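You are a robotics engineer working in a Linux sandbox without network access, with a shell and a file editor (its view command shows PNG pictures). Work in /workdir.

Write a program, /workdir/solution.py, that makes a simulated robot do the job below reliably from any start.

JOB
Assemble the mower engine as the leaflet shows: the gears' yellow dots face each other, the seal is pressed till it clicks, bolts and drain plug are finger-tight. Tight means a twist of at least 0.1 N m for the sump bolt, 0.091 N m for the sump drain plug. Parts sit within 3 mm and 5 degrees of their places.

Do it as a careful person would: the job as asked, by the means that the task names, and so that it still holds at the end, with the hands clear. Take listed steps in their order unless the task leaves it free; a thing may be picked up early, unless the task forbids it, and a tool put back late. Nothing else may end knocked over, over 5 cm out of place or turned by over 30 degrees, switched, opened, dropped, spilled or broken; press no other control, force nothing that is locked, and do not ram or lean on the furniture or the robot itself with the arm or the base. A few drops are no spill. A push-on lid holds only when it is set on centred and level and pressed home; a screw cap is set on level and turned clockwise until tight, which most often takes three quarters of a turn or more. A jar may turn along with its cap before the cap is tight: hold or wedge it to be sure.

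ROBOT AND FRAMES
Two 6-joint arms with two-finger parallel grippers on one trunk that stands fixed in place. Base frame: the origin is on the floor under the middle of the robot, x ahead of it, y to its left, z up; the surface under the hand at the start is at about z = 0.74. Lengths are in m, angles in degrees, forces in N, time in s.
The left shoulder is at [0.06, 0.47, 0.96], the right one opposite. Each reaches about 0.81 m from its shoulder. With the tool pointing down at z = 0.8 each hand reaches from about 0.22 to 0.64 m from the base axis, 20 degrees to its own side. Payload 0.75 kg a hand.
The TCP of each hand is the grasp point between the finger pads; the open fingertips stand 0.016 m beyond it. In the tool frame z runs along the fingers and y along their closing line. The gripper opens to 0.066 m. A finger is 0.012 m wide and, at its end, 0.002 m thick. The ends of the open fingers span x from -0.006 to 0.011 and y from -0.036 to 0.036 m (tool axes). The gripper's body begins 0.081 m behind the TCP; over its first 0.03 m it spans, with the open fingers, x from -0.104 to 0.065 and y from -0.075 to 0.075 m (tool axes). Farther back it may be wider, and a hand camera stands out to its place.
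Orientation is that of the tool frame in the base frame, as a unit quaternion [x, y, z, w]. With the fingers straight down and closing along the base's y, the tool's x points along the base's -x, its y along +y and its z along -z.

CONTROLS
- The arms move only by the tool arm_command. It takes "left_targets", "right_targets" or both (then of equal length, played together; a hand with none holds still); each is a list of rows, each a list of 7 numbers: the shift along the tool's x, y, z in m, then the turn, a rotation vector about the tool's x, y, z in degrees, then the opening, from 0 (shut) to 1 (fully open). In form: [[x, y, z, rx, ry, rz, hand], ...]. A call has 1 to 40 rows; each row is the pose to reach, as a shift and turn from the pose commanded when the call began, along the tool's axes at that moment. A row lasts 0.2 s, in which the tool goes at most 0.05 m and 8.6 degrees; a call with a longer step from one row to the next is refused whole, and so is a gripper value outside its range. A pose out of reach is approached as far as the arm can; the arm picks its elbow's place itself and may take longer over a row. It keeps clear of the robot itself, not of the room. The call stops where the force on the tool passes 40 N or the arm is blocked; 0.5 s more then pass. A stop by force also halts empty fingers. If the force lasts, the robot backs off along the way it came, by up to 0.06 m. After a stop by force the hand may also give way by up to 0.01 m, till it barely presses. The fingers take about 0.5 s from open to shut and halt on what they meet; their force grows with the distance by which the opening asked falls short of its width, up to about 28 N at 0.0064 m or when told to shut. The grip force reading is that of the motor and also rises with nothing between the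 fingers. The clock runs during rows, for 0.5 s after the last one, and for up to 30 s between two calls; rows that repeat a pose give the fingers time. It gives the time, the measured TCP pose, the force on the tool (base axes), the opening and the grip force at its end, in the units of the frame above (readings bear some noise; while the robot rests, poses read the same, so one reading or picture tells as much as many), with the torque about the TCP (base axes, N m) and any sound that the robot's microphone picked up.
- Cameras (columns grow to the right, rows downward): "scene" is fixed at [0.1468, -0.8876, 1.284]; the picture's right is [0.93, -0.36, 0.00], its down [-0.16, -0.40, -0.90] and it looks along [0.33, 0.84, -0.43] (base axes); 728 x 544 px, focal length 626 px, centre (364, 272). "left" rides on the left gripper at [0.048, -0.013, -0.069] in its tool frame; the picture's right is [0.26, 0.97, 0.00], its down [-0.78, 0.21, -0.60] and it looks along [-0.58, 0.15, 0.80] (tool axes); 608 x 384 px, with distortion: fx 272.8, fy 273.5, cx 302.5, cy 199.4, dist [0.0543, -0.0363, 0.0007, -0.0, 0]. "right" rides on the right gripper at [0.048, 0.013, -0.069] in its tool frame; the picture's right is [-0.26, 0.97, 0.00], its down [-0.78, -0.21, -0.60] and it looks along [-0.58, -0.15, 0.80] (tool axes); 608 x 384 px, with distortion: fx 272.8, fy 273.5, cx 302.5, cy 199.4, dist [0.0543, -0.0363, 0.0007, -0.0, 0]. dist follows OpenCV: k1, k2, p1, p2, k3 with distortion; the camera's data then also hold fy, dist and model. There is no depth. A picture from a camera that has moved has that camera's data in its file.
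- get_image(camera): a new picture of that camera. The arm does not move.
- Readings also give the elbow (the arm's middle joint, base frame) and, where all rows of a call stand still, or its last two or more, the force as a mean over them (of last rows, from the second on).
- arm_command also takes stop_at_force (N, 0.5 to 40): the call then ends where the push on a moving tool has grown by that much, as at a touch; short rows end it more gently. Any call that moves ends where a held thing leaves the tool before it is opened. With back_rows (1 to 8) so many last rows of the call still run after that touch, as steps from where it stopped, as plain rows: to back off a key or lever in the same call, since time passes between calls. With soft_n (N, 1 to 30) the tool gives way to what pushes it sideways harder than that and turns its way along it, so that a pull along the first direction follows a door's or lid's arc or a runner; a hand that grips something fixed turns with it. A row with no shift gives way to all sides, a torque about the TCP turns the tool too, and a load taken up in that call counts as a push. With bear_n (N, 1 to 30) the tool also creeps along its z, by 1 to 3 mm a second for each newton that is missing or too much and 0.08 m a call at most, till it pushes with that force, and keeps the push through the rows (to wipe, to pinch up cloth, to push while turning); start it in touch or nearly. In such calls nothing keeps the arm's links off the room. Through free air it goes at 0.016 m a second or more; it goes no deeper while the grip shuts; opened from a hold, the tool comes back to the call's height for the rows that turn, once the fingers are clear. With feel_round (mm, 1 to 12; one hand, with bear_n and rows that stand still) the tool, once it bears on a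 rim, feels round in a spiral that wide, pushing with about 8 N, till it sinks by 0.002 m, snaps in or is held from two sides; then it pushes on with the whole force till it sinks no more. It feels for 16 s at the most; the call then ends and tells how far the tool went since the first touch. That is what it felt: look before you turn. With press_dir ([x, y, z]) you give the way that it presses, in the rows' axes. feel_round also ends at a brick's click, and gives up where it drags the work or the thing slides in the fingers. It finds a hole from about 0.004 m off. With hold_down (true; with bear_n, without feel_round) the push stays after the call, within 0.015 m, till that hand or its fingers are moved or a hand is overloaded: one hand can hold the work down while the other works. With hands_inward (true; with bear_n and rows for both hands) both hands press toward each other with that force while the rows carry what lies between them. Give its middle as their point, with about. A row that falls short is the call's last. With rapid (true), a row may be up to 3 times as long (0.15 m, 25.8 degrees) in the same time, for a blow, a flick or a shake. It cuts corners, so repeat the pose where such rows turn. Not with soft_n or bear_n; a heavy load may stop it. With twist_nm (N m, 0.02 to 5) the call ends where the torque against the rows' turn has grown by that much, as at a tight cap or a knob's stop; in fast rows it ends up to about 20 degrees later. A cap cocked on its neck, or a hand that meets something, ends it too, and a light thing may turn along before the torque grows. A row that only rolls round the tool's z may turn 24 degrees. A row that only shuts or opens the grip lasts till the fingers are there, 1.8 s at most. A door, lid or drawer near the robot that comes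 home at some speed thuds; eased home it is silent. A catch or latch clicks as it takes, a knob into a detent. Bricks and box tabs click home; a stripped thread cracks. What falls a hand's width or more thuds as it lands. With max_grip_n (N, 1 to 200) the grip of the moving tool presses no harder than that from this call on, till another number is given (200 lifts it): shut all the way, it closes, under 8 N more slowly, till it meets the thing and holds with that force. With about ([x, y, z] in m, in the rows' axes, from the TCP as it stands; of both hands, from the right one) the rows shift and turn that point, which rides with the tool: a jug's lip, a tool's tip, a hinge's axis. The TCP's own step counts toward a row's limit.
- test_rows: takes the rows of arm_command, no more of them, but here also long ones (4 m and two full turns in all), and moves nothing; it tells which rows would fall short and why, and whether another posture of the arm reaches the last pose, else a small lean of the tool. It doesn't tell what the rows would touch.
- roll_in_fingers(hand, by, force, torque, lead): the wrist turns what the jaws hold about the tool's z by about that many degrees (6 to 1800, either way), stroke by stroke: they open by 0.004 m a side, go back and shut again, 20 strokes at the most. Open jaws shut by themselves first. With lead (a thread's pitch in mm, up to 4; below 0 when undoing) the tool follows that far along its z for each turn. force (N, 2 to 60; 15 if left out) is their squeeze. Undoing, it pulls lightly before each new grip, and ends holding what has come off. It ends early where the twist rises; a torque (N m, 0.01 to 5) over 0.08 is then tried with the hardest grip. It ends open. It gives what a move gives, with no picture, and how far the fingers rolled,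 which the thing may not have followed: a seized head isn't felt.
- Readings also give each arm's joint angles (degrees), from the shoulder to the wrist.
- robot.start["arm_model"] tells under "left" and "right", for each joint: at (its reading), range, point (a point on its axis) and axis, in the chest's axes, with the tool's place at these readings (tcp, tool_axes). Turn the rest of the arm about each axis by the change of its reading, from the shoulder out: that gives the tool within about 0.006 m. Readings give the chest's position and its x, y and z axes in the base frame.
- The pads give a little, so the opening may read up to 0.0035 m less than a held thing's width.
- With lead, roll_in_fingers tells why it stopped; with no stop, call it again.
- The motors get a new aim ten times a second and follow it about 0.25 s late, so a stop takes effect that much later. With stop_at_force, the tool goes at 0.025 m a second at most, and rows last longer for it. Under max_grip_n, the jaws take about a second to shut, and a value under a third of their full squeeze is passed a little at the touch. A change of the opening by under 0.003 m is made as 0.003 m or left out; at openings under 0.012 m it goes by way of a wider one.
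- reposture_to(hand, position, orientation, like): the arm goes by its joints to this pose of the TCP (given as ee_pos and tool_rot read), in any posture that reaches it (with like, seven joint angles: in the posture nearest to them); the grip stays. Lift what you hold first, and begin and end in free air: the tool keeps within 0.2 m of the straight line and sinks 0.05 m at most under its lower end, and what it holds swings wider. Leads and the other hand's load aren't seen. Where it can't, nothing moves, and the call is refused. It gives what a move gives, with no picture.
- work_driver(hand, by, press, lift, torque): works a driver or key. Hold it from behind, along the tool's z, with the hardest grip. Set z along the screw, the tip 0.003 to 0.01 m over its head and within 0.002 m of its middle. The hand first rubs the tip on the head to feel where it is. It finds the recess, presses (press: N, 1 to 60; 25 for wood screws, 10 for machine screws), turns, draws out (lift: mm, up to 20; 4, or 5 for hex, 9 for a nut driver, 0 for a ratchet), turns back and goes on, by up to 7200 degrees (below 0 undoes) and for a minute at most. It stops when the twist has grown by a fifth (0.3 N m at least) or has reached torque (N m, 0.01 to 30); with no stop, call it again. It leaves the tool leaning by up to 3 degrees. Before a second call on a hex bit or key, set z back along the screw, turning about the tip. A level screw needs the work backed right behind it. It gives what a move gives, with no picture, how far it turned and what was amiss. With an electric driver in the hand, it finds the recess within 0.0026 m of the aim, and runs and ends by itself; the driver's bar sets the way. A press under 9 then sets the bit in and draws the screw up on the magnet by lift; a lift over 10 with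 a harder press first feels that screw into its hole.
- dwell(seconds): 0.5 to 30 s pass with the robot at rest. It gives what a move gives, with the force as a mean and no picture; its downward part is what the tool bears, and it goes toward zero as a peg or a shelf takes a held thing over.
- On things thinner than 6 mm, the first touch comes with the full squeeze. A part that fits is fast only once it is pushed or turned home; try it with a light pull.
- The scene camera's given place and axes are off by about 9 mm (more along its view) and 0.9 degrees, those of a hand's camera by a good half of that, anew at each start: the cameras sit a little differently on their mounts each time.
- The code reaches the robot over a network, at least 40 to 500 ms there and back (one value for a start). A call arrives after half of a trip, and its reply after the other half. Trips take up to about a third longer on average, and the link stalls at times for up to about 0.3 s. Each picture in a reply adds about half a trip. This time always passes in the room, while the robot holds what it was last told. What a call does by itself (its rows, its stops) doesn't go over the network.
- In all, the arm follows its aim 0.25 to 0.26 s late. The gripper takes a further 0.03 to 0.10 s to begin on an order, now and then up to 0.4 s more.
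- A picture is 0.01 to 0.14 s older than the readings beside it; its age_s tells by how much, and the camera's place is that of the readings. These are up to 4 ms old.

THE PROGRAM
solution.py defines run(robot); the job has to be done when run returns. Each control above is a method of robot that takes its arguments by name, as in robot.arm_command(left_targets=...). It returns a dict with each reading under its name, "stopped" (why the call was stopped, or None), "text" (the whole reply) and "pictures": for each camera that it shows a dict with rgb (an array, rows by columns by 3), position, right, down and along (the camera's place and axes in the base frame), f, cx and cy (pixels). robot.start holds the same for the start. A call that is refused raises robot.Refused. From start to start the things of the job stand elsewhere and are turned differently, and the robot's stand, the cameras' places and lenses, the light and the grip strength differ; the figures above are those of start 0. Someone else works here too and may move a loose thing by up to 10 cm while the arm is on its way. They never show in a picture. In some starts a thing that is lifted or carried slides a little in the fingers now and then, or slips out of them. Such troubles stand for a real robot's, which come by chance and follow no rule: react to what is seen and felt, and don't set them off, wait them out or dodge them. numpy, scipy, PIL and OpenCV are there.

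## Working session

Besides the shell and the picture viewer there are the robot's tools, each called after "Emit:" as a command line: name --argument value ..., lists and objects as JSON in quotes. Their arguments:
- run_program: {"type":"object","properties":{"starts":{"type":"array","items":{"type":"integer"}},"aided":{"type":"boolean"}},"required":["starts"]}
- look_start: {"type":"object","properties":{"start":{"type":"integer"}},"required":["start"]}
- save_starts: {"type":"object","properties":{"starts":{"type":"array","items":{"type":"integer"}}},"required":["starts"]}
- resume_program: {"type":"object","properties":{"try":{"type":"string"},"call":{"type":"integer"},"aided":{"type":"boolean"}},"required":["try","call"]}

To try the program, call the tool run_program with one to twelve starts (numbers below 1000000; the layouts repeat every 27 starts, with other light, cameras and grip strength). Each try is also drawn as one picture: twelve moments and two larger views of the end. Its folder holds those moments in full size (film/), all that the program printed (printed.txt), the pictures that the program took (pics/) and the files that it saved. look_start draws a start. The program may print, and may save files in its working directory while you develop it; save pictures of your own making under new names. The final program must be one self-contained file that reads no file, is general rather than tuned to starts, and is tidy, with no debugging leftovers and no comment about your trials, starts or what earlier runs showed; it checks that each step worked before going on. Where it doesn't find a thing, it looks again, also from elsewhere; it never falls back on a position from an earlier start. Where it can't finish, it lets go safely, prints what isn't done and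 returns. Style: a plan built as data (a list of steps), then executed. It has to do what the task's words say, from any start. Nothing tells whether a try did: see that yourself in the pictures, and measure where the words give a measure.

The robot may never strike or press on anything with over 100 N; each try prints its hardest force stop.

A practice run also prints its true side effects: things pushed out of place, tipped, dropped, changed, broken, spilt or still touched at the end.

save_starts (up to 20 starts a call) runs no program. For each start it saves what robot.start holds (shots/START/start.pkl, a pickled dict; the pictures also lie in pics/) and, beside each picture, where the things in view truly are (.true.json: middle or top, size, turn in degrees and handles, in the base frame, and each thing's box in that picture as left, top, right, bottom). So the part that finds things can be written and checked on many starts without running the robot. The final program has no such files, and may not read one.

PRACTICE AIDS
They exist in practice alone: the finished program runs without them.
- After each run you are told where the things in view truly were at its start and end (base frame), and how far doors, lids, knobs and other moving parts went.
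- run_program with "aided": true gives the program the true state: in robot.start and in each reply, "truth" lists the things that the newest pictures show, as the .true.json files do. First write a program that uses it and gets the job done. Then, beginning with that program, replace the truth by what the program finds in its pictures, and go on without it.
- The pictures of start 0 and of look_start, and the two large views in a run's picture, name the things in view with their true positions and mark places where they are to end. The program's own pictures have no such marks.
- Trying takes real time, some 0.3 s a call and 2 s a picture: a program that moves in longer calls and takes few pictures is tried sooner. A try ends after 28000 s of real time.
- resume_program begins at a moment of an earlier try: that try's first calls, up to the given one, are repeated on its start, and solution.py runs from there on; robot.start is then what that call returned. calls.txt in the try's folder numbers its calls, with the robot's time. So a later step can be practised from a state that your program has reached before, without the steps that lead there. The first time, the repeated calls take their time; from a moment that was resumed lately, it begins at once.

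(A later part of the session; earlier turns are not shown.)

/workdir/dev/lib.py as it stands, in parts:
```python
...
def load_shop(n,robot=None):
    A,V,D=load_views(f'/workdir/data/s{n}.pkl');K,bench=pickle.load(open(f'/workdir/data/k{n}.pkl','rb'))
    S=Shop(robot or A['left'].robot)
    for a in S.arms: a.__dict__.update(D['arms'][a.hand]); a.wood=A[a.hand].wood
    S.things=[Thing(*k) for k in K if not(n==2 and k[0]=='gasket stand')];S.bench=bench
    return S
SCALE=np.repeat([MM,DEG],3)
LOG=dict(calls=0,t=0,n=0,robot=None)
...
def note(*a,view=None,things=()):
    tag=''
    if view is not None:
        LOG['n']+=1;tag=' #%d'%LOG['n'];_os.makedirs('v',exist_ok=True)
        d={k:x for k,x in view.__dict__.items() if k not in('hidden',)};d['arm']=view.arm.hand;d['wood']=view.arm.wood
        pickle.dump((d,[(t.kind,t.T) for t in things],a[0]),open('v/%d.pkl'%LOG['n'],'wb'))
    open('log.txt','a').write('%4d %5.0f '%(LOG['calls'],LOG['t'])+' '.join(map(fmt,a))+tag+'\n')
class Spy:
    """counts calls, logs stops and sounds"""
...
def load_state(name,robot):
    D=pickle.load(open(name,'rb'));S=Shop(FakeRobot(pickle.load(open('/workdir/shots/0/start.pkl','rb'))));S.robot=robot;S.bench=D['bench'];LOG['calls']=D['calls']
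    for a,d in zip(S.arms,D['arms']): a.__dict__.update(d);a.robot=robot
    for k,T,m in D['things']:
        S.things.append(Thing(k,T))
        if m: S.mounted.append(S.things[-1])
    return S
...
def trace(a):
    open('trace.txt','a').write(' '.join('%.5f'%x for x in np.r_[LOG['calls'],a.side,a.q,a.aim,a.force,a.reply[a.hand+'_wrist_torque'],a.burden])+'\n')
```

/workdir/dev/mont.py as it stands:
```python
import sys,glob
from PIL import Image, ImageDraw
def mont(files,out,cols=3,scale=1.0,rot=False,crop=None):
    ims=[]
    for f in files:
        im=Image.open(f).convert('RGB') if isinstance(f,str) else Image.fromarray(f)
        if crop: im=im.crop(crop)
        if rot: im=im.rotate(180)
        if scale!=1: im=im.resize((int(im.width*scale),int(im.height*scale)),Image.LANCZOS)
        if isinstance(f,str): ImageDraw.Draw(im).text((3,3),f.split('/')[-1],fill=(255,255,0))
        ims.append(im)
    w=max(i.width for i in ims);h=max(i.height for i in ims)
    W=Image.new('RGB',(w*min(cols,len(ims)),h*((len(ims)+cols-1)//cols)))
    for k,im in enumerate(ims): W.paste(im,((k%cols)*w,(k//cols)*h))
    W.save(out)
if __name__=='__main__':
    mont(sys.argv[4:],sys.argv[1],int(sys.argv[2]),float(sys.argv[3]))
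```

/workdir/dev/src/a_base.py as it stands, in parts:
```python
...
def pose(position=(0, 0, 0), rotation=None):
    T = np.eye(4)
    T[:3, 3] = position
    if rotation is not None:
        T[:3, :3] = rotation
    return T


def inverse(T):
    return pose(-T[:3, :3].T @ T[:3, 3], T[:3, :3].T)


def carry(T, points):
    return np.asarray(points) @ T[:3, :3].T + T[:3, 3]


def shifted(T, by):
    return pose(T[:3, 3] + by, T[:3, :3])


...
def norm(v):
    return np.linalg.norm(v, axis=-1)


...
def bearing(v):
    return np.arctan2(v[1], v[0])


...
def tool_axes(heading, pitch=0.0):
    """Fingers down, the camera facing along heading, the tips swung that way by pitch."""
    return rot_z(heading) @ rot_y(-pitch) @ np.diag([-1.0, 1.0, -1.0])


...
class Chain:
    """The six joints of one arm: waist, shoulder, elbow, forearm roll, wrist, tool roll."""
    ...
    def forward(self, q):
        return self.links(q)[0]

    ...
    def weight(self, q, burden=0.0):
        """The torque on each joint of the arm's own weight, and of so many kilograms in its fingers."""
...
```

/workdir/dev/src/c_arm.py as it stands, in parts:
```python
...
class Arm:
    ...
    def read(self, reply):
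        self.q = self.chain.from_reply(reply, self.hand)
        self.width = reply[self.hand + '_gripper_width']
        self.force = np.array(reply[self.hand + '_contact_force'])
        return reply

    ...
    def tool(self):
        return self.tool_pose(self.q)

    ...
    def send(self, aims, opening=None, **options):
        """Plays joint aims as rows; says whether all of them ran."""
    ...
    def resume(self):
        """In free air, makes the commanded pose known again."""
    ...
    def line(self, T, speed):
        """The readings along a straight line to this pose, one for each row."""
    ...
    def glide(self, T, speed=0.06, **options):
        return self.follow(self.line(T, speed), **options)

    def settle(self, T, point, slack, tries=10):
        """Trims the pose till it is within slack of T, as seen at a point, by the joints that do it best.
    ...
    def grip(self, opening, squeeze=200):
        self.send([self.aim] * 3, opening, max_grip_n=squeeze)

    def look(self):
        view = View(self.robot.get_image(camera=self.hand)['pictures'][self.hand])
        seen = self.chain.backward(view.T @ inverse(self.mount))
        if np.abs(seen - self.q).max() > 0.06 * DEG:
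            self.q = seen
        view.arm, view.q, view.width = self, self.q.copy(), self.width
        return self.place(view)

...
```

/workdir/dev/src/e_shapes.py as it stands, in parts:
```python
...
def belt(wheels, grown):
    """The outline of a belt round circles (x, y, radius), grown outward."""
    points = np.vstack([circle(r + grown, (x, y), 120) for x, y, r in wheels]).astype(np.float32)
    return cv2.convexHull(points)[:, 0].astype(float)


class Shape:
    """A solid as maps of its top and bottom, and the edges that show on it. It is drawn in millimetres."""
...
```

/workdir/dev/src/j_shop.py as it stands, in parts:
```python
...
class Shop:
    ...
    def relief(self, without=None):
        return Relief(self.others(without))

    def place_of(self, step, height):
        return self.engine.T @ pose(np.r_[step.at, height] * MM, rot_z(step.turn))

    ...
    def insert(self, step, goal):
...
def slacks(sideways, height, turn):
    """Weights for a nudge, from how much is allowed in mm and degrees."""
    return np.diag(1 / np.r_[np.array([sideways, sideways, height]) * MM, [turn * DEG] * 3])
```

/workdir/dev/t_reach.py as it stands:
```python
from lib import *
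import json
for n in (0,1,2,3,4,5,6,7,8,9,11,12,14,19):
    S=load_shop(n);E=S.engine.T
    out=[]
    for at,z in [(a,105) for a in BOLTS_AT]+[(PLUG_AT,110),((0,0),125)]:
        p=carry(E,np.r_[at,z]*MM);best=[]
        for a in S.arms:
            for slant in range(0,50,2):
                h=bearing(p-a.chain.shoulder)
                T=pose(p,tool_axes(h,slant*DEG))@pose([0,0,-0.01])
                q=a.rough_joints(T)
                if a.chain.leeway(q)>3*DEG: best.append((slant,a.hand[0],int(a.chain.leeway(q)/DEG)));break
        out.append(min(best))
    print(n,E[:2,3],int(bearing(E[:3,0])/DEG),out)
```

View /workdir/v/a.png

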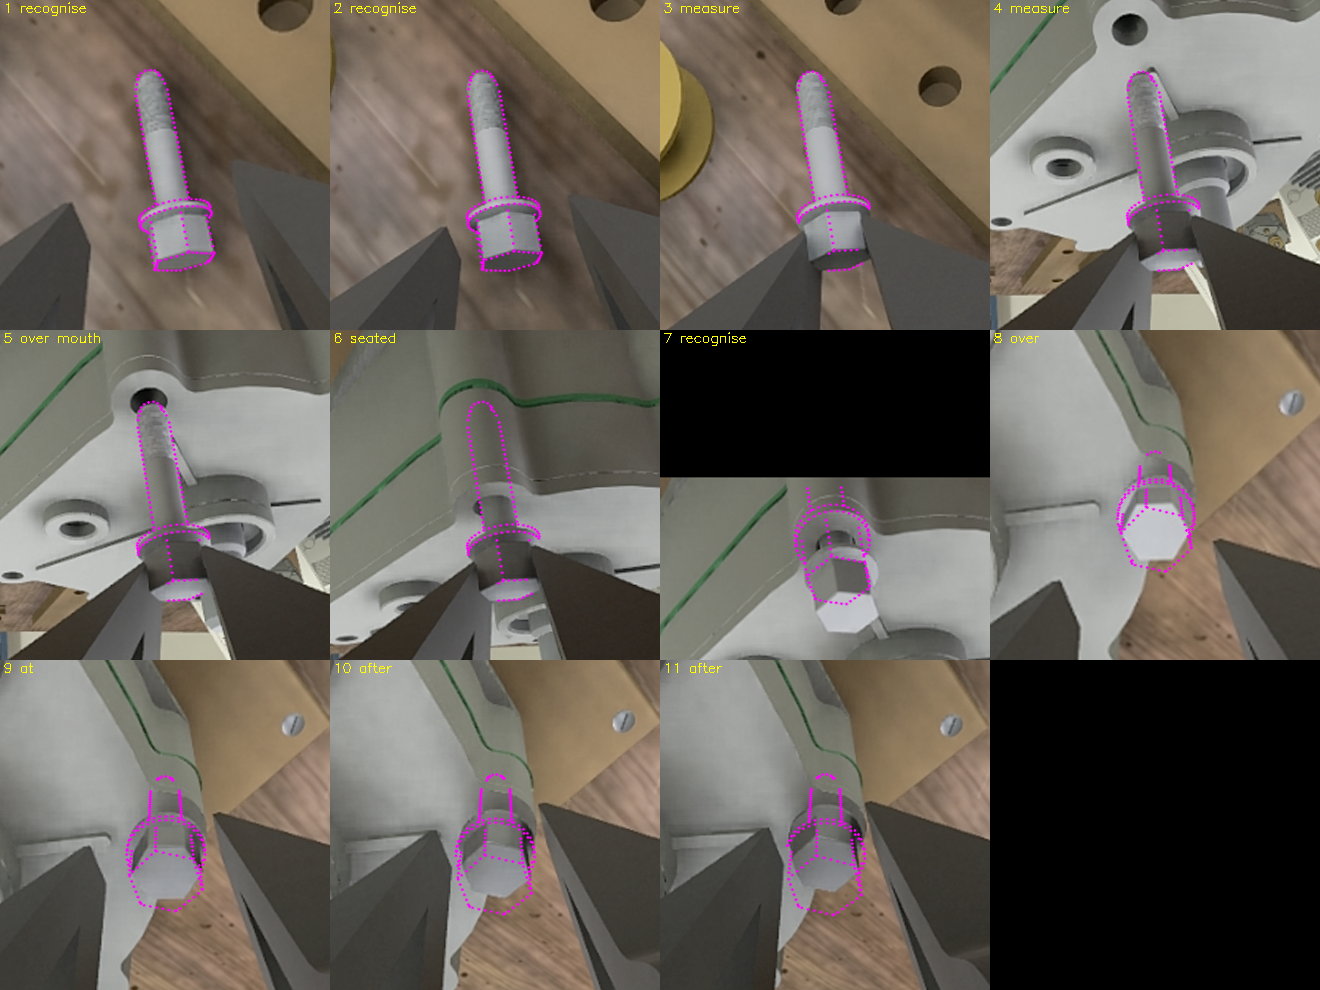

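```bash
cd /workdir; cat > solution.py <<'X'
import sys; sys.path.insert(0,'/workdir/dev')
import os; os.environ['OMP_NUM_THREADS']=os.environ['OPENBLAS_NUM_THREADS']='1'
from lib import *
def tr(S,name):
    r=S.robot.get_image(camera='scene')
    for e in S.robot.truth or []:
        if name in e['name'] and e['centre'][2]>.8: note('truth',e)
def run(robot):
    S=load_state('/workdir/runs/032_start4/at.pkl',Spy(robot));LOG['calls']=356
    arm=S.arms[1];T=arm.tool;thing=S.mounted[-1]
    for by in (1800,360):
        r=arm.read(S.robot.roll_in_fingers(hand=arm.hand,by=by,force=15,torque=0.13,lead=1.25))
        note('rolled',gap(T,arm.tool)/SCALE,arm.q/DEG)
        print({k:r[k] for k in r if k not in robot.start or k=='stopped'},r['text'].split('chest axes')[1][50:],r['text'][:100])
        v=arm.look();note('after',view=v,things=[thing]);tr(S,'bolt')
X
```

```text
(no output)
```

Emit:
resume_program --try "032_start4" --call 356 --aided true

```text
start 4: the program ran to its end; ended at 663 s after 6 calls; force stops 0; side effects: en gasket broken; picture: runs/033_start4/film.png
truly, at the start (base frame, m): timing gear middle [0.26, -0.108, 0.747], turned 165.0 degrees; camshaft middle [0.522, -0.57, 0.778], turned 16.0 degrees; governor gear middle [0.314, -0.467, 0.749], turned 124.0 degrees; governor sleeve middle [0.291, -0.554, 0.749], turned 112.0 degrees; thrust washer middle [0.389, -0.548, 0.741], turned 93.0 degrees; ball bearing middle [0.345, -0.343, 0.746], turned -87.0 degrees; dowel pin middle [0.264, -0.176, 0.75], turned 145.0 degrees; dowel pin middle [0.262, -0.252, 0.75], turned 12.0 degrees; sump gasket middle [0.339, 0.195, 0.755], turned -99.0 degrees; sump cover middle [0.558, 0.199, 0.76], turned -98.0 degrees; drive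 pulley middle [0.38, -0.256, 0.751], turned 173.0 degrees; oil seal middle [0.302, -0.233, 0.744], turned 6.0 degrees; sump drain plug middle [0.54, -0.153, 0.75], turned -6.0 degrees; sump bolt middle [0.46, 0.04, 0.746], turned 87.0 degrees; sump bolt middle [0.415, -0.332, 0.746], turned 117.0 degrees; sump bolt middle [0.594, -0.446, 0.747], turned -59.0 degrees
truly, at the end (base frame, m): governor sleeve middle [0.359, -0.112, 0.823], turned 153.0 degrees; sump gasket middle [0.397, -0.085, 0.813], turned -90.0 degrees; sump cover middle [0.397, -0.085, 0.834], turned -90.0 degrees; oil seal middle [0.302, -0.233, 0.744], turned 6.0 degrees; sump drain plug middle [0.54, -0.153, 0.75], turned -6.0 degrees; sump bolt middle [0.46, 0.04, 0.746], turned 87.0 degrees; sump bolt middle [0.349, -0.028, 0.825], turned 127.0 degrees; sump bolt middle [0.594, -0.446, 0.747], turned -59.0 degrees; sump bolt middle [0.532, -0.231, 0.747], turned 174.0 degrees; gasket rest middle [0.339, 0.19, 0.747], turned -99.0 degrees; engine leaflet middle [0.69, -0.145, 0.873], turned -93.0 degrees; bolt rack middle [0.477, -0.375, 0.756], turned -90.0 degrees
{'stopped': None, 'left_mean force': [0.27, -0.04, -0.23], 'right_mean force': [-0.38, -0.16, -0.61], 'fingers rolled': 880.0, 'strokes': 6} 0]]
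fingers rolled: 880.0
strokes: 6 t: 592.5
left_ee_pos: [0.326, 0.5209, 1.0331]
left_tool_rot: [-0.003, 1.0, 0.003, 0.003]
left_contac
{'stopped': 'the twist at the wrist rose to the torque asked for', 'left_mean force': [0.14, -0.06, -0.09], 'right_mean force': [-0.58, -0.55, 0.24], 'fingers rolled': 267.0, 'strokes': 5} 0]]
fingers rolled: 267.0
strokes: 5
stopped: the twist at the wrist rose to the torque asked for t: 663.0
left_ee_pos: [0.326, 0.5209, 1.0332]
left_tool_rot: [-0.003, 1.0, 0.003, 0.003]
left_contac
```

```bash
cd /workdir; cat runs/033_start4/log.txt; cat runs/033_start4/printed.txt
```

```text
 357   592 rolled [-1.5 0.4 -11.6 0.3 0.9 -154.4] [56.1 40.0 68.7 2.7 69.9 153.3]
 358   592 after #1
 359   592 truth {'name': 'sump bolt', 'centre': [0.349, -0.028, 0.826], 'size': [0.017, 0.017, 0.049], 'yaw': -4.0, 'tilt': 0, 'foot_top_z': [0.801, 0.85]}
 360   663 STOPPED the twist at the wrist rose to the torque asked for
 360   663 rolled [-2.8 1.4 -6.5 -0.9 0.4 -95.1] [56.2 40.4 66.9 2.9 72.5 94.1]
 361   663 after #2
 362   663 truth {'name': 'sump bolt', 'centre': [0.349, -0.028, 0.825], 'size': [0.017, 0.017, 0.049], 'yaw': 127.0, 'tilt': 0, 'foot_top_z': [0.8, 0.849]}
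{'stopped': None, 'left_mean force': [0.27, -0.04, -0.23], 'right_mean force': [-0.38, -0.16, -0.61], 'fingers rolled': 880.0, 'strokes': 6} 0]]
fingers rolled: 880.0
strokes: 6 t: 592.5
left_ee_pos: [0.326, 0.5209, 1.0331]
left_tool_rot: [-0.003, 1.0, 0.003, 0.003]
left_contac
{'stopped': 'the twist at the wrist rose to the torque asked for', 'left_mean force': [0.14, -0.06, -0.09], 'right_mean force': [-0.58, -0.55, 0.24], 'fingers rolled': 267.0, 'strokes': 5} 0]]
fingers rolled: 267.0
strokes: 5
stopped: the twist at the wrist rose to the torque asked for t: 663.0
left_ee_pos: [0.326, 0.5209, 1.0332]
left_tool_rot: [-0.003, 1.0, 0.003, 0.003]
left_contac
```

```bash
cd /workdir
cat > solution.py <<'X'
import sys; sys.path.insert(0,'/workdir/dev')
import os; os.environ['OMP_NUM_THREADS']=os.environ['OPENBLAS_NUM_THREADS']='1'
from lib import *
def tr(S,name):
    r=S.robot.get_image(camera='scene')
    for e in S.robot.truth or []:
        if name in e['name'] and e['centre'][2]>.8: return e['yaw'],e['tilt']
def run(robot):
    S=load_state('/workdir/runs/032_start4/at.pkl',Spy(robot));LOG['calls']=362
    arm=S.arms[1];T=shifted(arm.tool,-UP*11.5*MM);thing=S.mounted[-1];thing.T=S.place_of(PLAN[10],61)
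    arm.read(robot.start);arm.sure=False;arm.opening=24*MM;arm.resume()
    T=pose(carry(thing.T,[0,0,40*MM]),tool_axes(bearing(-arm.tool[:3,0])))@pose([0,0,-15*MM])
    arm.glide(shifted(T,UP*10*MM),.03);arm.glide(T,.03);arm.settle(T,carry(T,PAD),slacks(.7,.7,1.5),4)
    note('at',gap(arm.tool,T)/SCALE,view=arm.look(),things=[thing])
    def rec(tag):
        tz=np.array(arm.reply['right_wrist_torque'])@arm.tool[:3,2]
        note(tag,'aim-q',(arm.aim[5]-arm.q[5])/DEG,'q',arm.q[5]/DEG,'tz %.3f'%tz,'w',arm.width/MM,arm.reply['right_finger_force'],tr(S,'bolt'))
    e=np.eye(6)[5]
    for k in (-10,-10,5,5):
        arm.send([arm.aim+e*k*DEG]*2);rec('free')
    arm.grip(0);rec('shut')
    for k in range(22):
        arm.send([arm.aim+e*(2 if k<12 else 4)*DEG]*2);rec('turn')
    note('at',view=arm.look(),things=[thing])
X
```

```text
(no output)
```

Emit:
resume_program --try "033_start4" --call 362 --aided true

```text
start 4: the program ran to its end; ended at 701 s after 61 calls; force stops 0; side effects: en gasket broken; en bolt2 is still touched; picture: runs/034_start4/film.png
truly, at the start (base frame, m): timing gear middle [0.26, -0.108, 0.747], turned 165.0 degrees; camshaft middle [0.522, -0.57, 0.778], turned 16.0 degrees; governor gear middle [0.314, -0.467, 0.749], turned 124.0 degrees; governor sleeve middle [0.291, -0.554, 0.749], turned 112.0 degrees; thrust washer middle [0.389, -0.548, 0.741], turned 93.0 degrees; ball bearing middle [0.345, -0.343, 0.746], turned -87.0 degrees; dowel pin middle [0.264, -0.176, 0.75], turned 145.0 degrees; dowel pin middle [0.262, -0.252, 0.75], turned 12.0 degrees; sump gasket middle [0.339, 0.195, 0.755], turned -99.0 degrees; sump cover middle [0.558, 0.199, 0.76], turned -98.0 degrees; drive pulley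 middle [0.38, -0.256, 0.751], turned 173.0 degrees; oil seal middle [0.302, -0.233, 0.744], turned 6.0 degrees; sump drain plug middle [0.54, -0.153, 0.75], turned -6.0 degrees; sump bolt middle [0.46, 0.04, 0.746], turned 87.0 degrees; sump bolt middle [0.415, -0.332, 0.746], turned 117.0 degrees; sump bolt middle [0.594, -0.446, 0.747], turned -59.0 degrees
truly, at the end (base frame, m): sump gasket middle [0.397, -0.085, 0.813], turned -90.0 degrees; sump cover middle [0.397, -0.085, 0.834], turned -90.0 degrees; oil seal middle [0.302, -0.233, 0.744], turned 6.0 degrees; sump bolt middle [0.46, 0.04, 0.746], turned 87.0 degrees; sump bolt middle [0.349, -0.028, 0.825], turned 120.0 degrees; sump bolt middle [0.594, -0.446, 0.747], turned -59.0 degrees; sump bolt middle [0.532, -0.231, 0.747], turned 174.0 degrees; gasket rest middle [0.339, 0.19, 0.747], turned -99.0 degrees; engine leaflet middle [0.69, -0.145, 0.873], turned -93.0 degrees; bolt rack middle [0.477, -0.375, 0.756], turned -90.0 degrees
```

```bash
cd /workdir; cat runs/034_start4/log.txt; cat runs/034_start4/printed.txt
```

```text
 368   669 at [0.1 -0.3 -0.0 -0.5 -0.3 0.0] #1
 370   670 free aim-q -0.29 q 84.42 tz 0.021 w 24.20 0.00 (127.00 0)
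 372   671 free aim-q -0.08 q 74.21 tz 0.020 w 24.20 0.10 (127.00 0)
 374   672 free aim-q 0.51 q 78.62 tz -0.000 w 24.20 0.00 (127.00 0)
 376   674 free aim-q 0.33 q 83.80 tz -0.010 w 24.20 0.00 (127.00 0)
 378   675 shut aim-q 0.01 q 84.12 tz -0.069 w 12.00 32.70 (127.00 0)
 380   676 turn aim-q 1.94 q 84.19 tz -0.220 w 12.00 32.90 (127.00 0)
 382   677 turn aim-q 2.43 q 85.70 tz -0.290 w 12.00 33.20 (126.00 0)
 384   679 turn aim-q 2.61 q 87.52 tz -0.320 w 12.00 33.10 (125.00 0)
 386   680 turn aim-q 2.83 q 89.30 tz -0.379 w 12.20 32.80 (124.00 0)
 388   681 turn aim-q 2.41 q 91.71 tz -0.319 w 12.20 33.00 (123.00 0)
 390   682 turn aim-q 2.13 q 94.00 tz -0.280 w 12.20 33.10 (123.00 0)
 392   683 turn aim-q 2.14 q 95.99 tz -0.290 w 12.50 33.20 (122.00 0)
 394   684 turn aim-q 2.04 q 98.09 tz -0.320 w 12.50 33.20 (122.00 0)
 396   686 turn aim-q 2.43 q 99.70 tz -0.290 w 12.70 32.40 (121.00 0)
 398   687 turn aim-q 2.24 q 101.89 tz -0.280 w 13.00 32.80 (121.00 0)
 400   688 turn aim-q 2.12 q 104.01 tz -0.260 w 13.00 33.60 (121.00 0)
 402   689 turn aim-q 1.82 q 106.31 tz -0.250 w 13.30 32.90 (120.00 0)
 404   690 turn aim-q 1.61 q 110.52 tz -0.190 w 13.50 33.30 (120.00 0)
 406   691 turn aim-q 0.99 q 115.14 tz -0.170 w 13.50 33.00 (120.00 0)
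 408   692 turn aim-q 1.02 q 119.11 tz -0.100 w 13.50 33.00 (120.00 0)
 410   694 turn aim-q 1.20 q 122.93 tz -0.129 w 13.50 33.00 (120.00 0)
 412   695 turn aim-q 0.51 q 127.61 tz -0.070 w 13.30 32.90 (120.00 0)
 414   696 turn aim-q 0.62 q 131.51 tz 0.010 w 13.30 33.00 (120.00 0)
 416   697 turn aim-q -0.39 q 136.52 tz 0.100 w 12.70 33.30 (120.00 0)
 418   698 turn aim-q 0.02 q 140.11 tz 0.070 w 12.20 32.90 (120.00 0)
 420   699 turn aim-q 0.13 q 144.00 tz -0.000 w 12.00 33.00 (120.00 0)
 422   700 turn aim-q 0.71 q 147.42 tz -0.099 w 11.70 32.90 (120.00 0)
 423   700 at #2
```

```bash
cd /workdir
ls runs/024_start*/ | head -30; cat runs/024_start*/solution.py 2>/dev/null | head -70; head -c 2500 runs/024_start0/log.txt; cat dev/t_grip.py; cat dev/t_find.py
```

```text
runs/024_start2/:
calls.txt
film
film.png
log.txt
pics
printed.txt
solution.py
texts.txt
v

runs/024_start8/:
calls.txt
film
film.png
log.txt
pics
printed.txt
solution.py
texts.txt
v
import sys; sys.path.insert(0,'/workdir/dev')
import os; os.environ['OMP_NUM_THREADS']=os.environ['OPENBLAS_NUM_THREADS']='1'
from lib import *
def run(robot):
    n=start_number();S=load_shop(n,Spy(robot))
    for a in S.arms: a.resume(); a.swing(station(a,*PARK))
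    kind,step={8:('camshaft',1),2:('cover',9)}[n]
    th=[t for t in S.things if t.kind==kind][0];R=Routes(S,PLAN[step],th);pick=cheapest(R.picks(th.T,R.hold,R.relief));a=pick.arm
    def say(tag):
        note(tag,'r%.3f z%.1f'%(norm(a.tool[:2,3]-a.chain.shoulder[:2]),(a.tool[2,3]-z0)/MM),'q',(a.q/DEG)[[1,2,4]],'q-aim',((a.q-a.aim)/DEG)[[1,2,4]],'strain',float(a.chain.weight(a.q,.45)[1]),a.width/MM)
    a.opening=min(OPEN,(R.hold.across+12)*MM);T=th.T@pick.grip;z0=T[2,3];S.travel(a,shifted(T,UP*HOVER));S.recognise(a,th);T=th.T@pick.grip;a.glide(T,.03);a.grip(0);say('shut')
    a.burden=.45;goal=shifted(T,UP*35*MM)
    def haul(shake,rows=20):
        q=a.q.copy();side=np.cross(UP,unit((goal[:3,3]-a.chain.shoulder)*[1,1,0]))
        W=np.vstack([np.r_[side,0,0,0],np.eye(6)[2:]]);free=[0,2,3,4,5]
        for _ in range(2): q[free]+=np.linalg.solve((W@a.chain.jacobian(q))[:,free],W@gap(a.tool_pose(q),goal))
        aim=q+a.sag(q)-np.eye(6)[1]*2.3*DEG
        a.send([a.aim+(aim-a.aim)*min(1,(i+1)/4)+np.array([0,0,1,0,-1,0])*shake*DEG*(-1)**i*(3<i<rows-1) for i in range(rows)]);say('haul %g'%shake);a.resume()
    if n==8:
        for i in range(90):
            b=a.q[1];haul(0,40)
            if b-a.q[1]>1.6*DEG: break
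    else:
        haul(0);goal=shifted(goal,UP*35*MM);haul(0)
        side=np.cross(UP,unit((goal[:3,3]-a.chain.shoulder)*[1,1,0]))
        for i in range(12):
            goal=turned(goal,rot(side*5*DEG),goal[:3,3]);b=a.q[1];haul(0)
            if b-a.q[1]>1.6*DEG: break
    note('x',view=a.look(),things=[th])
import sys; sys.path.insert(0,'/workdir/dev')
import os; os.environ['OMP_NUM_THREADS']=os.environ['OPENBLAS_NUM_THREADS']='1'
from lib import *
def run(robot):
    n=start_number();S=load_shop(n,Spy(robot))
    for a in S.arms: a.resume(); a.swing(station(a,*PARK))
    kind,step={8:('camshaft',1),2:('cover',9)}[n]
    th=[t for t in S.things if t.kind==kind][0];R=Routes(S,PLAN[step],th);pick=cheapest(R.picks(th.T,R.hold,R.relief));a=pick.arm
    def say(tag):
        note(tag,'r%.3f z%.1f'%(norm(a.tool[:2,3]-a.chain.shoulder[:2]),(a.tool[2,3]-z0)/MM),'q',(a.q/DEG)[[1,2,4]],'q-aim',((a.q-a.aim)/DEG)[[1,2,4]],'strain',float(a.chain.weight(a.q,.45)[1]),a.width/MM)
    a.opening=min(OPEN,(R.hold.across+12)*MM);T=th.T@pick.grip;z0=T[2,3];S.travel(a,shifted(T,UP*HOVER));S.recognise(a,th);T=th.T@pick.grip;a.glide(T,.03);a.grip(0);say('shut')
    a.burden=.45;goal=shifted(T,UP*35*MM)
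    def haul(shake,rows=20):
        q=a.q.copy();side=np.cross(UP,unit((goal[:3,3]-a.chain.shoulder)*[1,1,0]))
        W=np.vstack([np.r_[side,0,0,0],np.eye(6)[2:]]);free=[0,2,3,4,5]
        for _ in range(2): q[free]+=np.linalg.solve((W@a.chain.jacobian(q))[:,free],W@gap(a.tool_pose(q),goal))
        aim=q+a.sag(q)-np.eye(6)[1]*2.3*DEG
        a.send([a.aim+(aim-a.aim)*min(1,(i+1)/4)+np.array([0,0,1,0,-1,0])*shake*DEG*(-1)**i*(3<i<rows-1) for i in range(rows)]);say('haul %g'%shake);a.resume()
    if n==8:
        for i in range(90):
            b=a.q[1];haul(0,40)
            if b-a.q[1]>1.6*DEG: break
    else:
        haul(0);goal=shifted(goal,UP*35*MM);haul(0)
        side=np.cross(UP,unit((goal[:3,3]-a.chain.shoulder)*[1,1,0]))
        for i in range(12):
            goal=turned(goal,rot(side*5*DEG),goal[:3,3]);b=a.q[1];haul(0)
            if b-a.q[1]>1.6*DEG: break
    note('x',view=a.look(),things=[th])
from lib import *
for n in map(int,sys.argv[1:]):
    S=load_shop(n);t=time.time();todo=list(S.things);out=[]
    for st in PLAN:
        c=[k for k in todo if k.kind==st.kind]
        if not c: continue
        _,th,RT=cheapest([(RT.best_pick(DETOUR).cost,th,RT) for th in c for RT in [Routes(S,st,th)]]);todo.remove(th);o=st.kind[:4]+' '
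        for k in range(3):
            det=DETOUR*(1+3*k);P=RT.best_pick(det)
            if not np.isfinite(P.cost): o+='FAIL(%.2f,%.2f)'%tuple(th.middle[:2]);break
            o+='%s%.0f%s/%.0f'%(P.arm.hand[0],np.arccos(-(th.T@P.grip)[2,2])/DEG,'(%d,%d)'%(P.hold.floor,P.hold.askew) if P.hold.cost else '',P.cost)
            g=squared(P.grip,P.hold);c0=RT.seating(P.arm,g,P.hold)[0]
            if c0<RT.least+det: break
            c1,T=RT.stopover(P.arm,g,P.hold)
            if c0<c1+det: o+='!';break
            if not np.isfinite(c1): o+='NOSPOT';break
            th.T=T;o+='>'
        out.append(o+' '*int(P.cost>7));th.T=S.place_of(st,st.seat)
    print(n,' '.join(x.strip() for x in out if '>' in x or 'FAIL' in x or 'NOSP' in x or x[-1]==' '),'t%.0f'%(time.time()-t))
import lib
from lib import *
from cal_runs import mosaic
def report(kind,count,F):
    out=[];bad=len(F)<count
    for i,f in enumerate(F[:count+1]):
        own=[e for e in TR if NAMES[e['name']]==kind]
        d=min([norm(e['centre']-f.middle) for e in own] or [0]) if len(own)==count else 0;z=(f.points(3000)[:,2].min()-BENCH)/MM
        out.append('%s%.2f(%.2f %.2f) z%.0f l%.0f %s'%('' if i<count else '| ',f.score,*getattr(f,'parts',(0,0)),z,lean(f.T)/DEG,'' if d<.014 else '?(%.2f,%.2f)'%tuple(f.middle[:2])))
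        bad|=(i<count and (f.score<.85 or d>.014 or (abs(z)>1.5 and kind!='gasket'))) or (i==count and f.score>.6)
    if bad: print('%-13s'%kind,'  '.join(out))
lib.report=report
for n in map(int,sys.argv[1:]):
  A,V,D=load_views(f'/workdir/data/s{n}.pkl');TR=all_truth(n);t=time.time();print('== start',n)
  K,bench=find_all(V,EVERYTHING,[]);print('  t%.0f'%(time.time()-t),len(K),'bench %.3f x %.3f'%tuple(sorted(norm(bench-np.roll(bench,1,0))[:2])))
  pickle.dump(([(k.kind,k.T,k.score) for k in K],bench),open(f'/workdir/data/k{n}.pkl','wb'))
  im=np.ascontiguousarray(mosaic(V));px=lambda p:(int(1399-(p[1]+.7)/MM),int(699-(p[0]-.2)/MM))
  cv2.polylines(im,[np.array([px(p) for p in bench])],True,(0,255,255))
  for k in K:
    for p in carry(k.T,k.shape.outline(carry(inverse(k.T),k.middle+UP))[0]): cv2.circle(im,px(p),0,(255,0,255))
    cv2.putText(im,k.kind[:6],px(k.middle+[.012,-.008,0]),0,.45,(0,255,255))
  cv2.imwrite(f'/workdir/v/f{n}.png',im[...,::-1])head: cannot open 'runs/024_start0/log.txt' for reading: No such file or directory
```

```bash
cd /workdir; head -14 runs/024_start2/log.txt | cut -c1-140; sed -n '3,7p;20p;30p;40p' runs/024_start8/log.txt | cut -c1-140; tail -3 runs/024_start8/log.txt | cut -c1-140; grep -n "boss\|site\|normal" runs/031_start*/solution.py | head -8 | cut -c1-260
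```

```text
   4     9 move left (0.01 (0 0 0))
   6    16 recognise cover [0.1 -0.1 0.0 0.0 0.0 -0.0] 0.98 #1
   8    19 shut r0.639 z0.8 q [59.4 48.1 54.0] q-aim [0.8 0.3 0.4] strain 10.57 45.80
   9    24 haul 0 r0.645 z30.3 q [59.2 42.5 60.3] q-aim [4.7 1.7 0.0] strain 10.66 45.80
  10    28 haul 0 r0.651 z70.2 q [58.9 35.6 67.2] q-aim [4.6 1.0 0.4] strain 10.73 45.80
  11    33 haul 0 r0.635 z68.3 q [58.7 35.4 72.2] q-aim [4.7 1.2 -0.3] strain 10.61 45.80
  12    38 haul 0 r0.616 z67.0 q [58.5 35.4 77.8] q-aim [4.7 1.5 -0.3] strain 10.47 45.80
  13    42 haul 0 r0.599 z69.7 q [58.3 35.0 83.2] q-aim [4.6 1.0 -0.0] strain 10.34 45.80
  14    47 haul 0 r0.583 z73.4 q [58.1 34.6 88.4] q-aim [4.6 0.2 0.2] strain 10.21 45.80
  15    51 haul 0 r0.567 z75.6 q [57.9 34.7 93.0] q-aim [4.6 -0.3 0.1] strain 10.09 45.80
  16    56 haul 0 r0.547 z70.2 q [57.7 36.7 96.9] q-aim [4.5 0.8 -0.3] strain 9.93 45.80
  17    61 haul 0 r0.530 z71.1 q [57.4 37.7 100.8] q-aim [4.4 0.6 -0.5] strain 9.80 45.80
  18    65 haul 0 r0.513 z71.0 q [57.2 39.1 104.4] q-aim [4.4 0.5 -0.7] strain 9.67 45.80
  19    70 haul 0 r0.497 z82.0 q [56.1 40.4 108.6] q-aim [3.4 0.1 -0.1] strain 9.52 45.80
   8    20 shut r0.679 z3.6 q [60.5 43.0 50.8] q-aim [0.5 0.5 0.3] strain 10.87 13.40
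   9    29 haul 0 r0.683 z33.7 q [60.5 37.0 57.2] q-aim [5.0 0.7 0.4] strain 10.94 13.40
  10    37 haul 0 r0.684 z39.7 q [60.1 36.7 57.4] q-aim [4.6 0.5 0.6] strain 10.94 13.40
  11    46 haul 0 r0.684 z41.5 q [59.6 37.3 57.1] q-aim [4.6 0.3 0.7] strain 10.93 13.40
  12    55 haul 0 r0.682 z39.6 q [59.2 38.5 56.5] q-aim [4.5 0.7 0.4] strain 10.90 13.40
  25   168 haul 0 r0.665 z38.3 q [53.5 49.8 51.0] q-aim [4.5 0.8 0.3] strain 10.58 13.40
  35   255 haul 0 r0.649 z38.5 q [49.1 58.5 46.8] q-aim [4.4 0.8 0.1] strain 10.27 13.40
  45   342 haul 0 r0.628 z37.9 q [44.5 67.4 42.5] q-aim [4.3 1.0 -0.1] strain 9.89 13.40
  49   377 haul 0 r0.620 z38.2 q [42.6 70.9 40.8] q-aim [4.2 1.0 -0.2] strain 9.72 13.40
  50   385 haul 0 r0.621 z54.0 q [41.0 71.3 40.8] q-aim [3.0 0.4 0.2] strain 9.67 13.40
  51   385 x #2
runs/031_start3/solution.py:7:    where,ask,most,lift={4:('boss',17.3,200,1),0:('boss',17.0,200,1),3:('boss',16.7,200,1),7:('boss',16.3,200,1),5:('boss',15.8,200,1),6:('boss',15,200,1)}[n]
runs/031_start3/solution.py:10:    if where=='boss':
runs/031_start3/solution.py:18:        _,grip=cheapest(opts);note('site',grip[:2,3]/MM);a.opening=.028
runs/031_start7/solution.py:7:    where,ask,most,lift={4:('boss',17.3,200,1),0:('boss',17.0,200,1),3:('boss',16.7,200,1),7:('boss',16.3,200,1),5:('boss',15.8,200,1),6:('boss',15,200,1)}[n]
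runs/031_start7/solution.py:10:    if where=='boss':
runs/031_start7/solution.py:18:        _,grip=cheapest(opts);note('site',grip[:2,3]/MM);a.opening=.028
```

```bash
cd /workdir; sed -n '8,34p' runs/031_start3/solution.py | cut -c1-260; cd dev; python - <<'X'
from lib import *
o=belt(WALL,0)
for at in DOWELS_AT+BOLTS_AT:
    b=Shape(1).line(o,0).edges;i=norm(b[:,:2]-at).argmin();t=b[i,3:5];print(at,abs(np.cross(np.r_[t,0],np.r_[np.subtract(at,b[i,:2]),0])[2]),bearing(t)/DEG)
X
```

```text
    th=[t for t in S.things if t.kind=='gasket'][0];R=Routes(S,PLAN[8],th);pick=cheapest(R.picks(th.T,R.hold,R.relief));a=pick.arm
    grip=pick.grip;a.opening=.018
    if where=='boss':
        opts=[];band=belt(WALL,0)
        for at in BOLTS_AT+DOWELS_AT:
            E=Shape(1).line(band,0).edges;e=E[norm(E[:,:2]-at).argmin()];out=np.array([e[4],-e[3]]);s=np.arange(-20,20,.25)
            ok=th.shape.holds(np.c_[at+s[:,None]*out,np.ones(len(s))]);mid=at+out*(s[ok].min()+s[ok].max())/2
            for w in (1,-1):
                g=pose(np.r_[mid,-1.5]*MM,rot_z(bearing(e[3:5]*w))@tool_axes(0))@pose(-np.array([4,0,15])*MM)
                opts.append((awkwardness(a,(th.T@g)[None],HOVER,R.relief,.03)[0],g))
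        _,grip=cheapest(opts);note('site',grip[:2,3]/MM);a.opening=.028
    S.travel(a,shifted(th.T@grip,UP*HOVER));S.recognise(a,th);T=th.T@grip;a.glide(T,.03);a.settle(T,carry(T,PAD),slacks(.6,.7,1.5),5)
    def g(w,**k):
        t=LOG['t'];a.send([a.aim]*k.pop('n',3),w*MM,**k);return '%.1f/%.1f/%.1f(%.1fs)'%(w,a.width/MM,a.reply[a.hand+'_finger_force'],LOG['t']-t)
    for frm in (28,22,20.2):
        for ask in (17.4,17,16.7,16.4,16): note(g(frm),g(ask))
    for ask in (17.4,17,16.7,16.4,16): note('k200',g(ask+3.5,max_grip_n=200),g(ask,max_grip_n=200))
    for ask in (17.4,17,16.7,16.4,16,14,0): note('k3',g(24,max_grip_n=3),g(ask,n=1),g(ask,n=1))
    note('small',g(24,max_grip_n=200),*[g(w) for w in (22,21,20,19,18,17.5,17,16.5,16,15.5)])
    g(28);a.glide(shifted(T,UP*HOVER))
(6.8, 59.1) 4.5008172503156665 172.49997255880288
(-4.2, -99.8) 4.62630178747483 -21.11146397591701
(-46.1, 37.45) 4.395392577326196 -130.49993732193414
(60.8, -92.35) 4.502019968229959 43.499962336154184
(52.85, 27.5) 4.586197134630384 118.50000618066096
(-56.8, -79.15) 4.9014944079726686 -28.500109176630747
```

```bash
cd /workdir/dev; python - <<'X'
from lib import *
D=np.loadtxt('/workdir/runs/027_start4/trace.txt')
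for d in D:
    if d[-1]>0:
        c=Chain(int(d[1]),np.array([.06,-.47*d[1],.96]));q=d[2:8];T=c.forward(q)
        print(int(d[0]),'strain %.2f'%c.weight(q,.45)[1],'r %.3f z %.3f slant %.0f'%(norm(T[:2,3]-c.shoulder[:2]),T[2,3],np.arccos(-T[2,2])/DEG),(q-d[8:14])/DEG,d[14:17])
X
```

```text
278 strain 9.48 r 0.554 z 0.812 slant 21 [ 0.01  2.99  1.28 -0.36 -0.26 -0.03] [ 1.3  0.7 -9.1]
280 strain 10.02 r 0.624 z 0.949 slant 26 [ 0.11  1.13  0.07 -0.55  0.62  0.08] [-0.1  0.1 -3. ]
282 strain 10.01 r 0.622 z 0.935 slant 26 [ 0.19  1.08  0.87 -0.63  0.15 -0.1 ] [ 1.5 -2.5 -3.2]
283 strain 10.01 r 0.622 z 0.936 slant 26 [ 0.05  2.31  0.44 -0.56  0.63 -0.02] [ 3.3 -3.7 -4.1]
284 strain 10.02 r 0.623 z 0.937 slant 27 [ 0.03  1.09  1.25 -0.41  0.11  0.04] [-4.6  5.6 -6. ]
285 strain 10.02 r 0.623 z 0.937 slant 27 [-0.01  1.05  0.72 -0.24  0.38  0.09] [-0.8  1.5 -4.1]
286 strain 10.02 r 0.623 z 0.937 slant 27 [ 0.02  0.98  0.72 -0.6   0.32  0.3 ] [-0.4  1.3 -3.7]
287 strain 10.02 r 0.623 z 0.935 slant 26 [ 0.04  0.98  0.93 -0.7   0.16  0.15] [-4.1  5.6 -4.3]
288 strain 10.02 r 0.622 z 0.934 slant 26 [-0.01  2.03  0.6  -0.49  0.75 -0.15] [-4.  6. -7.]
290 strain 10.04 r 0.623 z 0.927 slant 26 [-0.13  1.33 -0.03 -0.27  0.94 -0.11] [-0.4  1.6 -2.5]
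291 strain 10.04 r 0.623 z 0.905 slant 26 [-0.03  0.94  0.41 -0.49  0.53  0.17] [ 1.1 -0.6 -3.2]
292 strain 10.04 r 0.622 z 0.903 slant 26 [ 0.01  1.1   0.89 -0.07  0.39 -0.15] [-4.4  5.3 -5. ]
293 strain 10.04 r 0.623 z 0.903 slant 26 [ 0.05  0.97  0.76 -0.81  0.61  0.13] [-2.3  2.9 -4.1]
294 strain 10.05 r 0.624 z 0.903 slant 27 [ 0.05  0.89  0.9  -0.35  0.07  0.12] [-2.   2.8 -3.6]
295 strain 10.05 r 0.624 z 0.901 slant 27 [ 0.05  0.91  0.83 -0.01  0.16 -0.33] [-1.4  1.  -3.1]
296 strain 10.05 r 0.624 z 0.901 slant 26 [ 0.04  1.84  0.25 -0.34  0.35 -0.06] [-0.1  0.3 -5.2]
297 strain 10.05 r 0.623 z 0.899 slant 26 [ 0.11  1.04  0.76 -0.76  0.3  -0.05] [-4.1  5.5 -4.3]
299 strain 10.06 r 0.623 z 0.891 slant 26 [-0.09  1.14  0.54 -0.39  0.5   0.08] [-4.2  4.  -5.2]
300 strain 10.08 r 0.624 z 0.883 slant 26 [ 0.05  1.06 -0.   -0.52  0.86  0.01] [-0.7  0.7 -1. ]
301 strain 10.09 r 0.624 z 0.879 slant 26 [ 0.1   1.18  0.82 -0.3   0.24 -0.18] [-2.   3.5 -3.8]
302 strain 10.09 r 0.624 z 0.879 slant 26 [ 0.08  1.11  0.77 -0.29  0.3  -0.02] [-1.1  1.8 -4.8]
303 strain 10.09 r 0.624 z 0.879 slant 26 [ 0.04  1.07  0.73 -0.25  0.25  0.21] [-0.2  1.1 -3.5]
304 strain 10.10 r 0.624 z 0.876 slant 26 [ 0.07  1.21  0.72 -0.25  0.27 -0.18] [-4.7  5.6 -3.9]
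306 strain 10.09 r 0.624 z 0.870 slant 27 [-0.1   1.03  0.48 -0.29  0.44  0.04] [ 0.6  0.  -2.4]
307 strain 10.10 r 0.623 z 0.864 slant 26 [ 0.25  0.16 -0.    0.79 -1.14  0.01] [  5.1 -10.4   1.4]
308 strain 10.10 r 0.624 z 0.860 slant 26 [ 0.25  0.99  0.46 -0.58  0.5   0.01] [-0.4  0.9 -1.9]
309 strain 10.11 r 0.624 z 0.859 slant 26 [ 0.21 -0.06 -0.41  0.81 -0.58  0.76] [ 3.8 -5.3  7.7]
311 strain 10.11 r 0.624 z 0.859 slant 26 [ 0.07  2.52  0.35 -0.46  0.43  0.22] [ 3.7 -5.1 -7.3]
```

```bash
cd /workdir/dev; cp -r src src_v1; python - <<'X'
from lib import *
for n in (0,1,3,4,5,9):
    S=load_shop(n);g=[t for t in S.things if t.kind=='gasket'][0];s=[t for t in S.things if t.kind=='gasket stand'][0]
    R=inverse(g.T)@s.T;print(n,R[:3,3]/MM,bearing(R[:3,0])/DEG,s.score,(g.T[2,3]-BENCH)/MM)
t=time.time();S.relief();print(time.time()-t)
X
```

```text
0 [  3.02 -25.01 -13.83] 179.37906908071994 1.1176971654882404 13.826415573817584
1 [  3.15 -24.97 -13.4 ] -0.5687549632291528 1.0913931711600127 13.685262053289348
3 [  3.06 -24.99 -13.34] -0.5636315924073468 1.053087421454972 13.511212105125846
4 [  2.86 -24.98 -13.61] 179.40847918986356 1.0669426934031458 13.522659148142102
5 [  3.1  -25.04 -13.14] 179.37073022766495 1.0988905694954114 13.130275273814274
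9 [  3.31 -25.02 -13.21] 179.41772061843557 1.0934910811502645 13.51329546247304
0.14881610870361328
```

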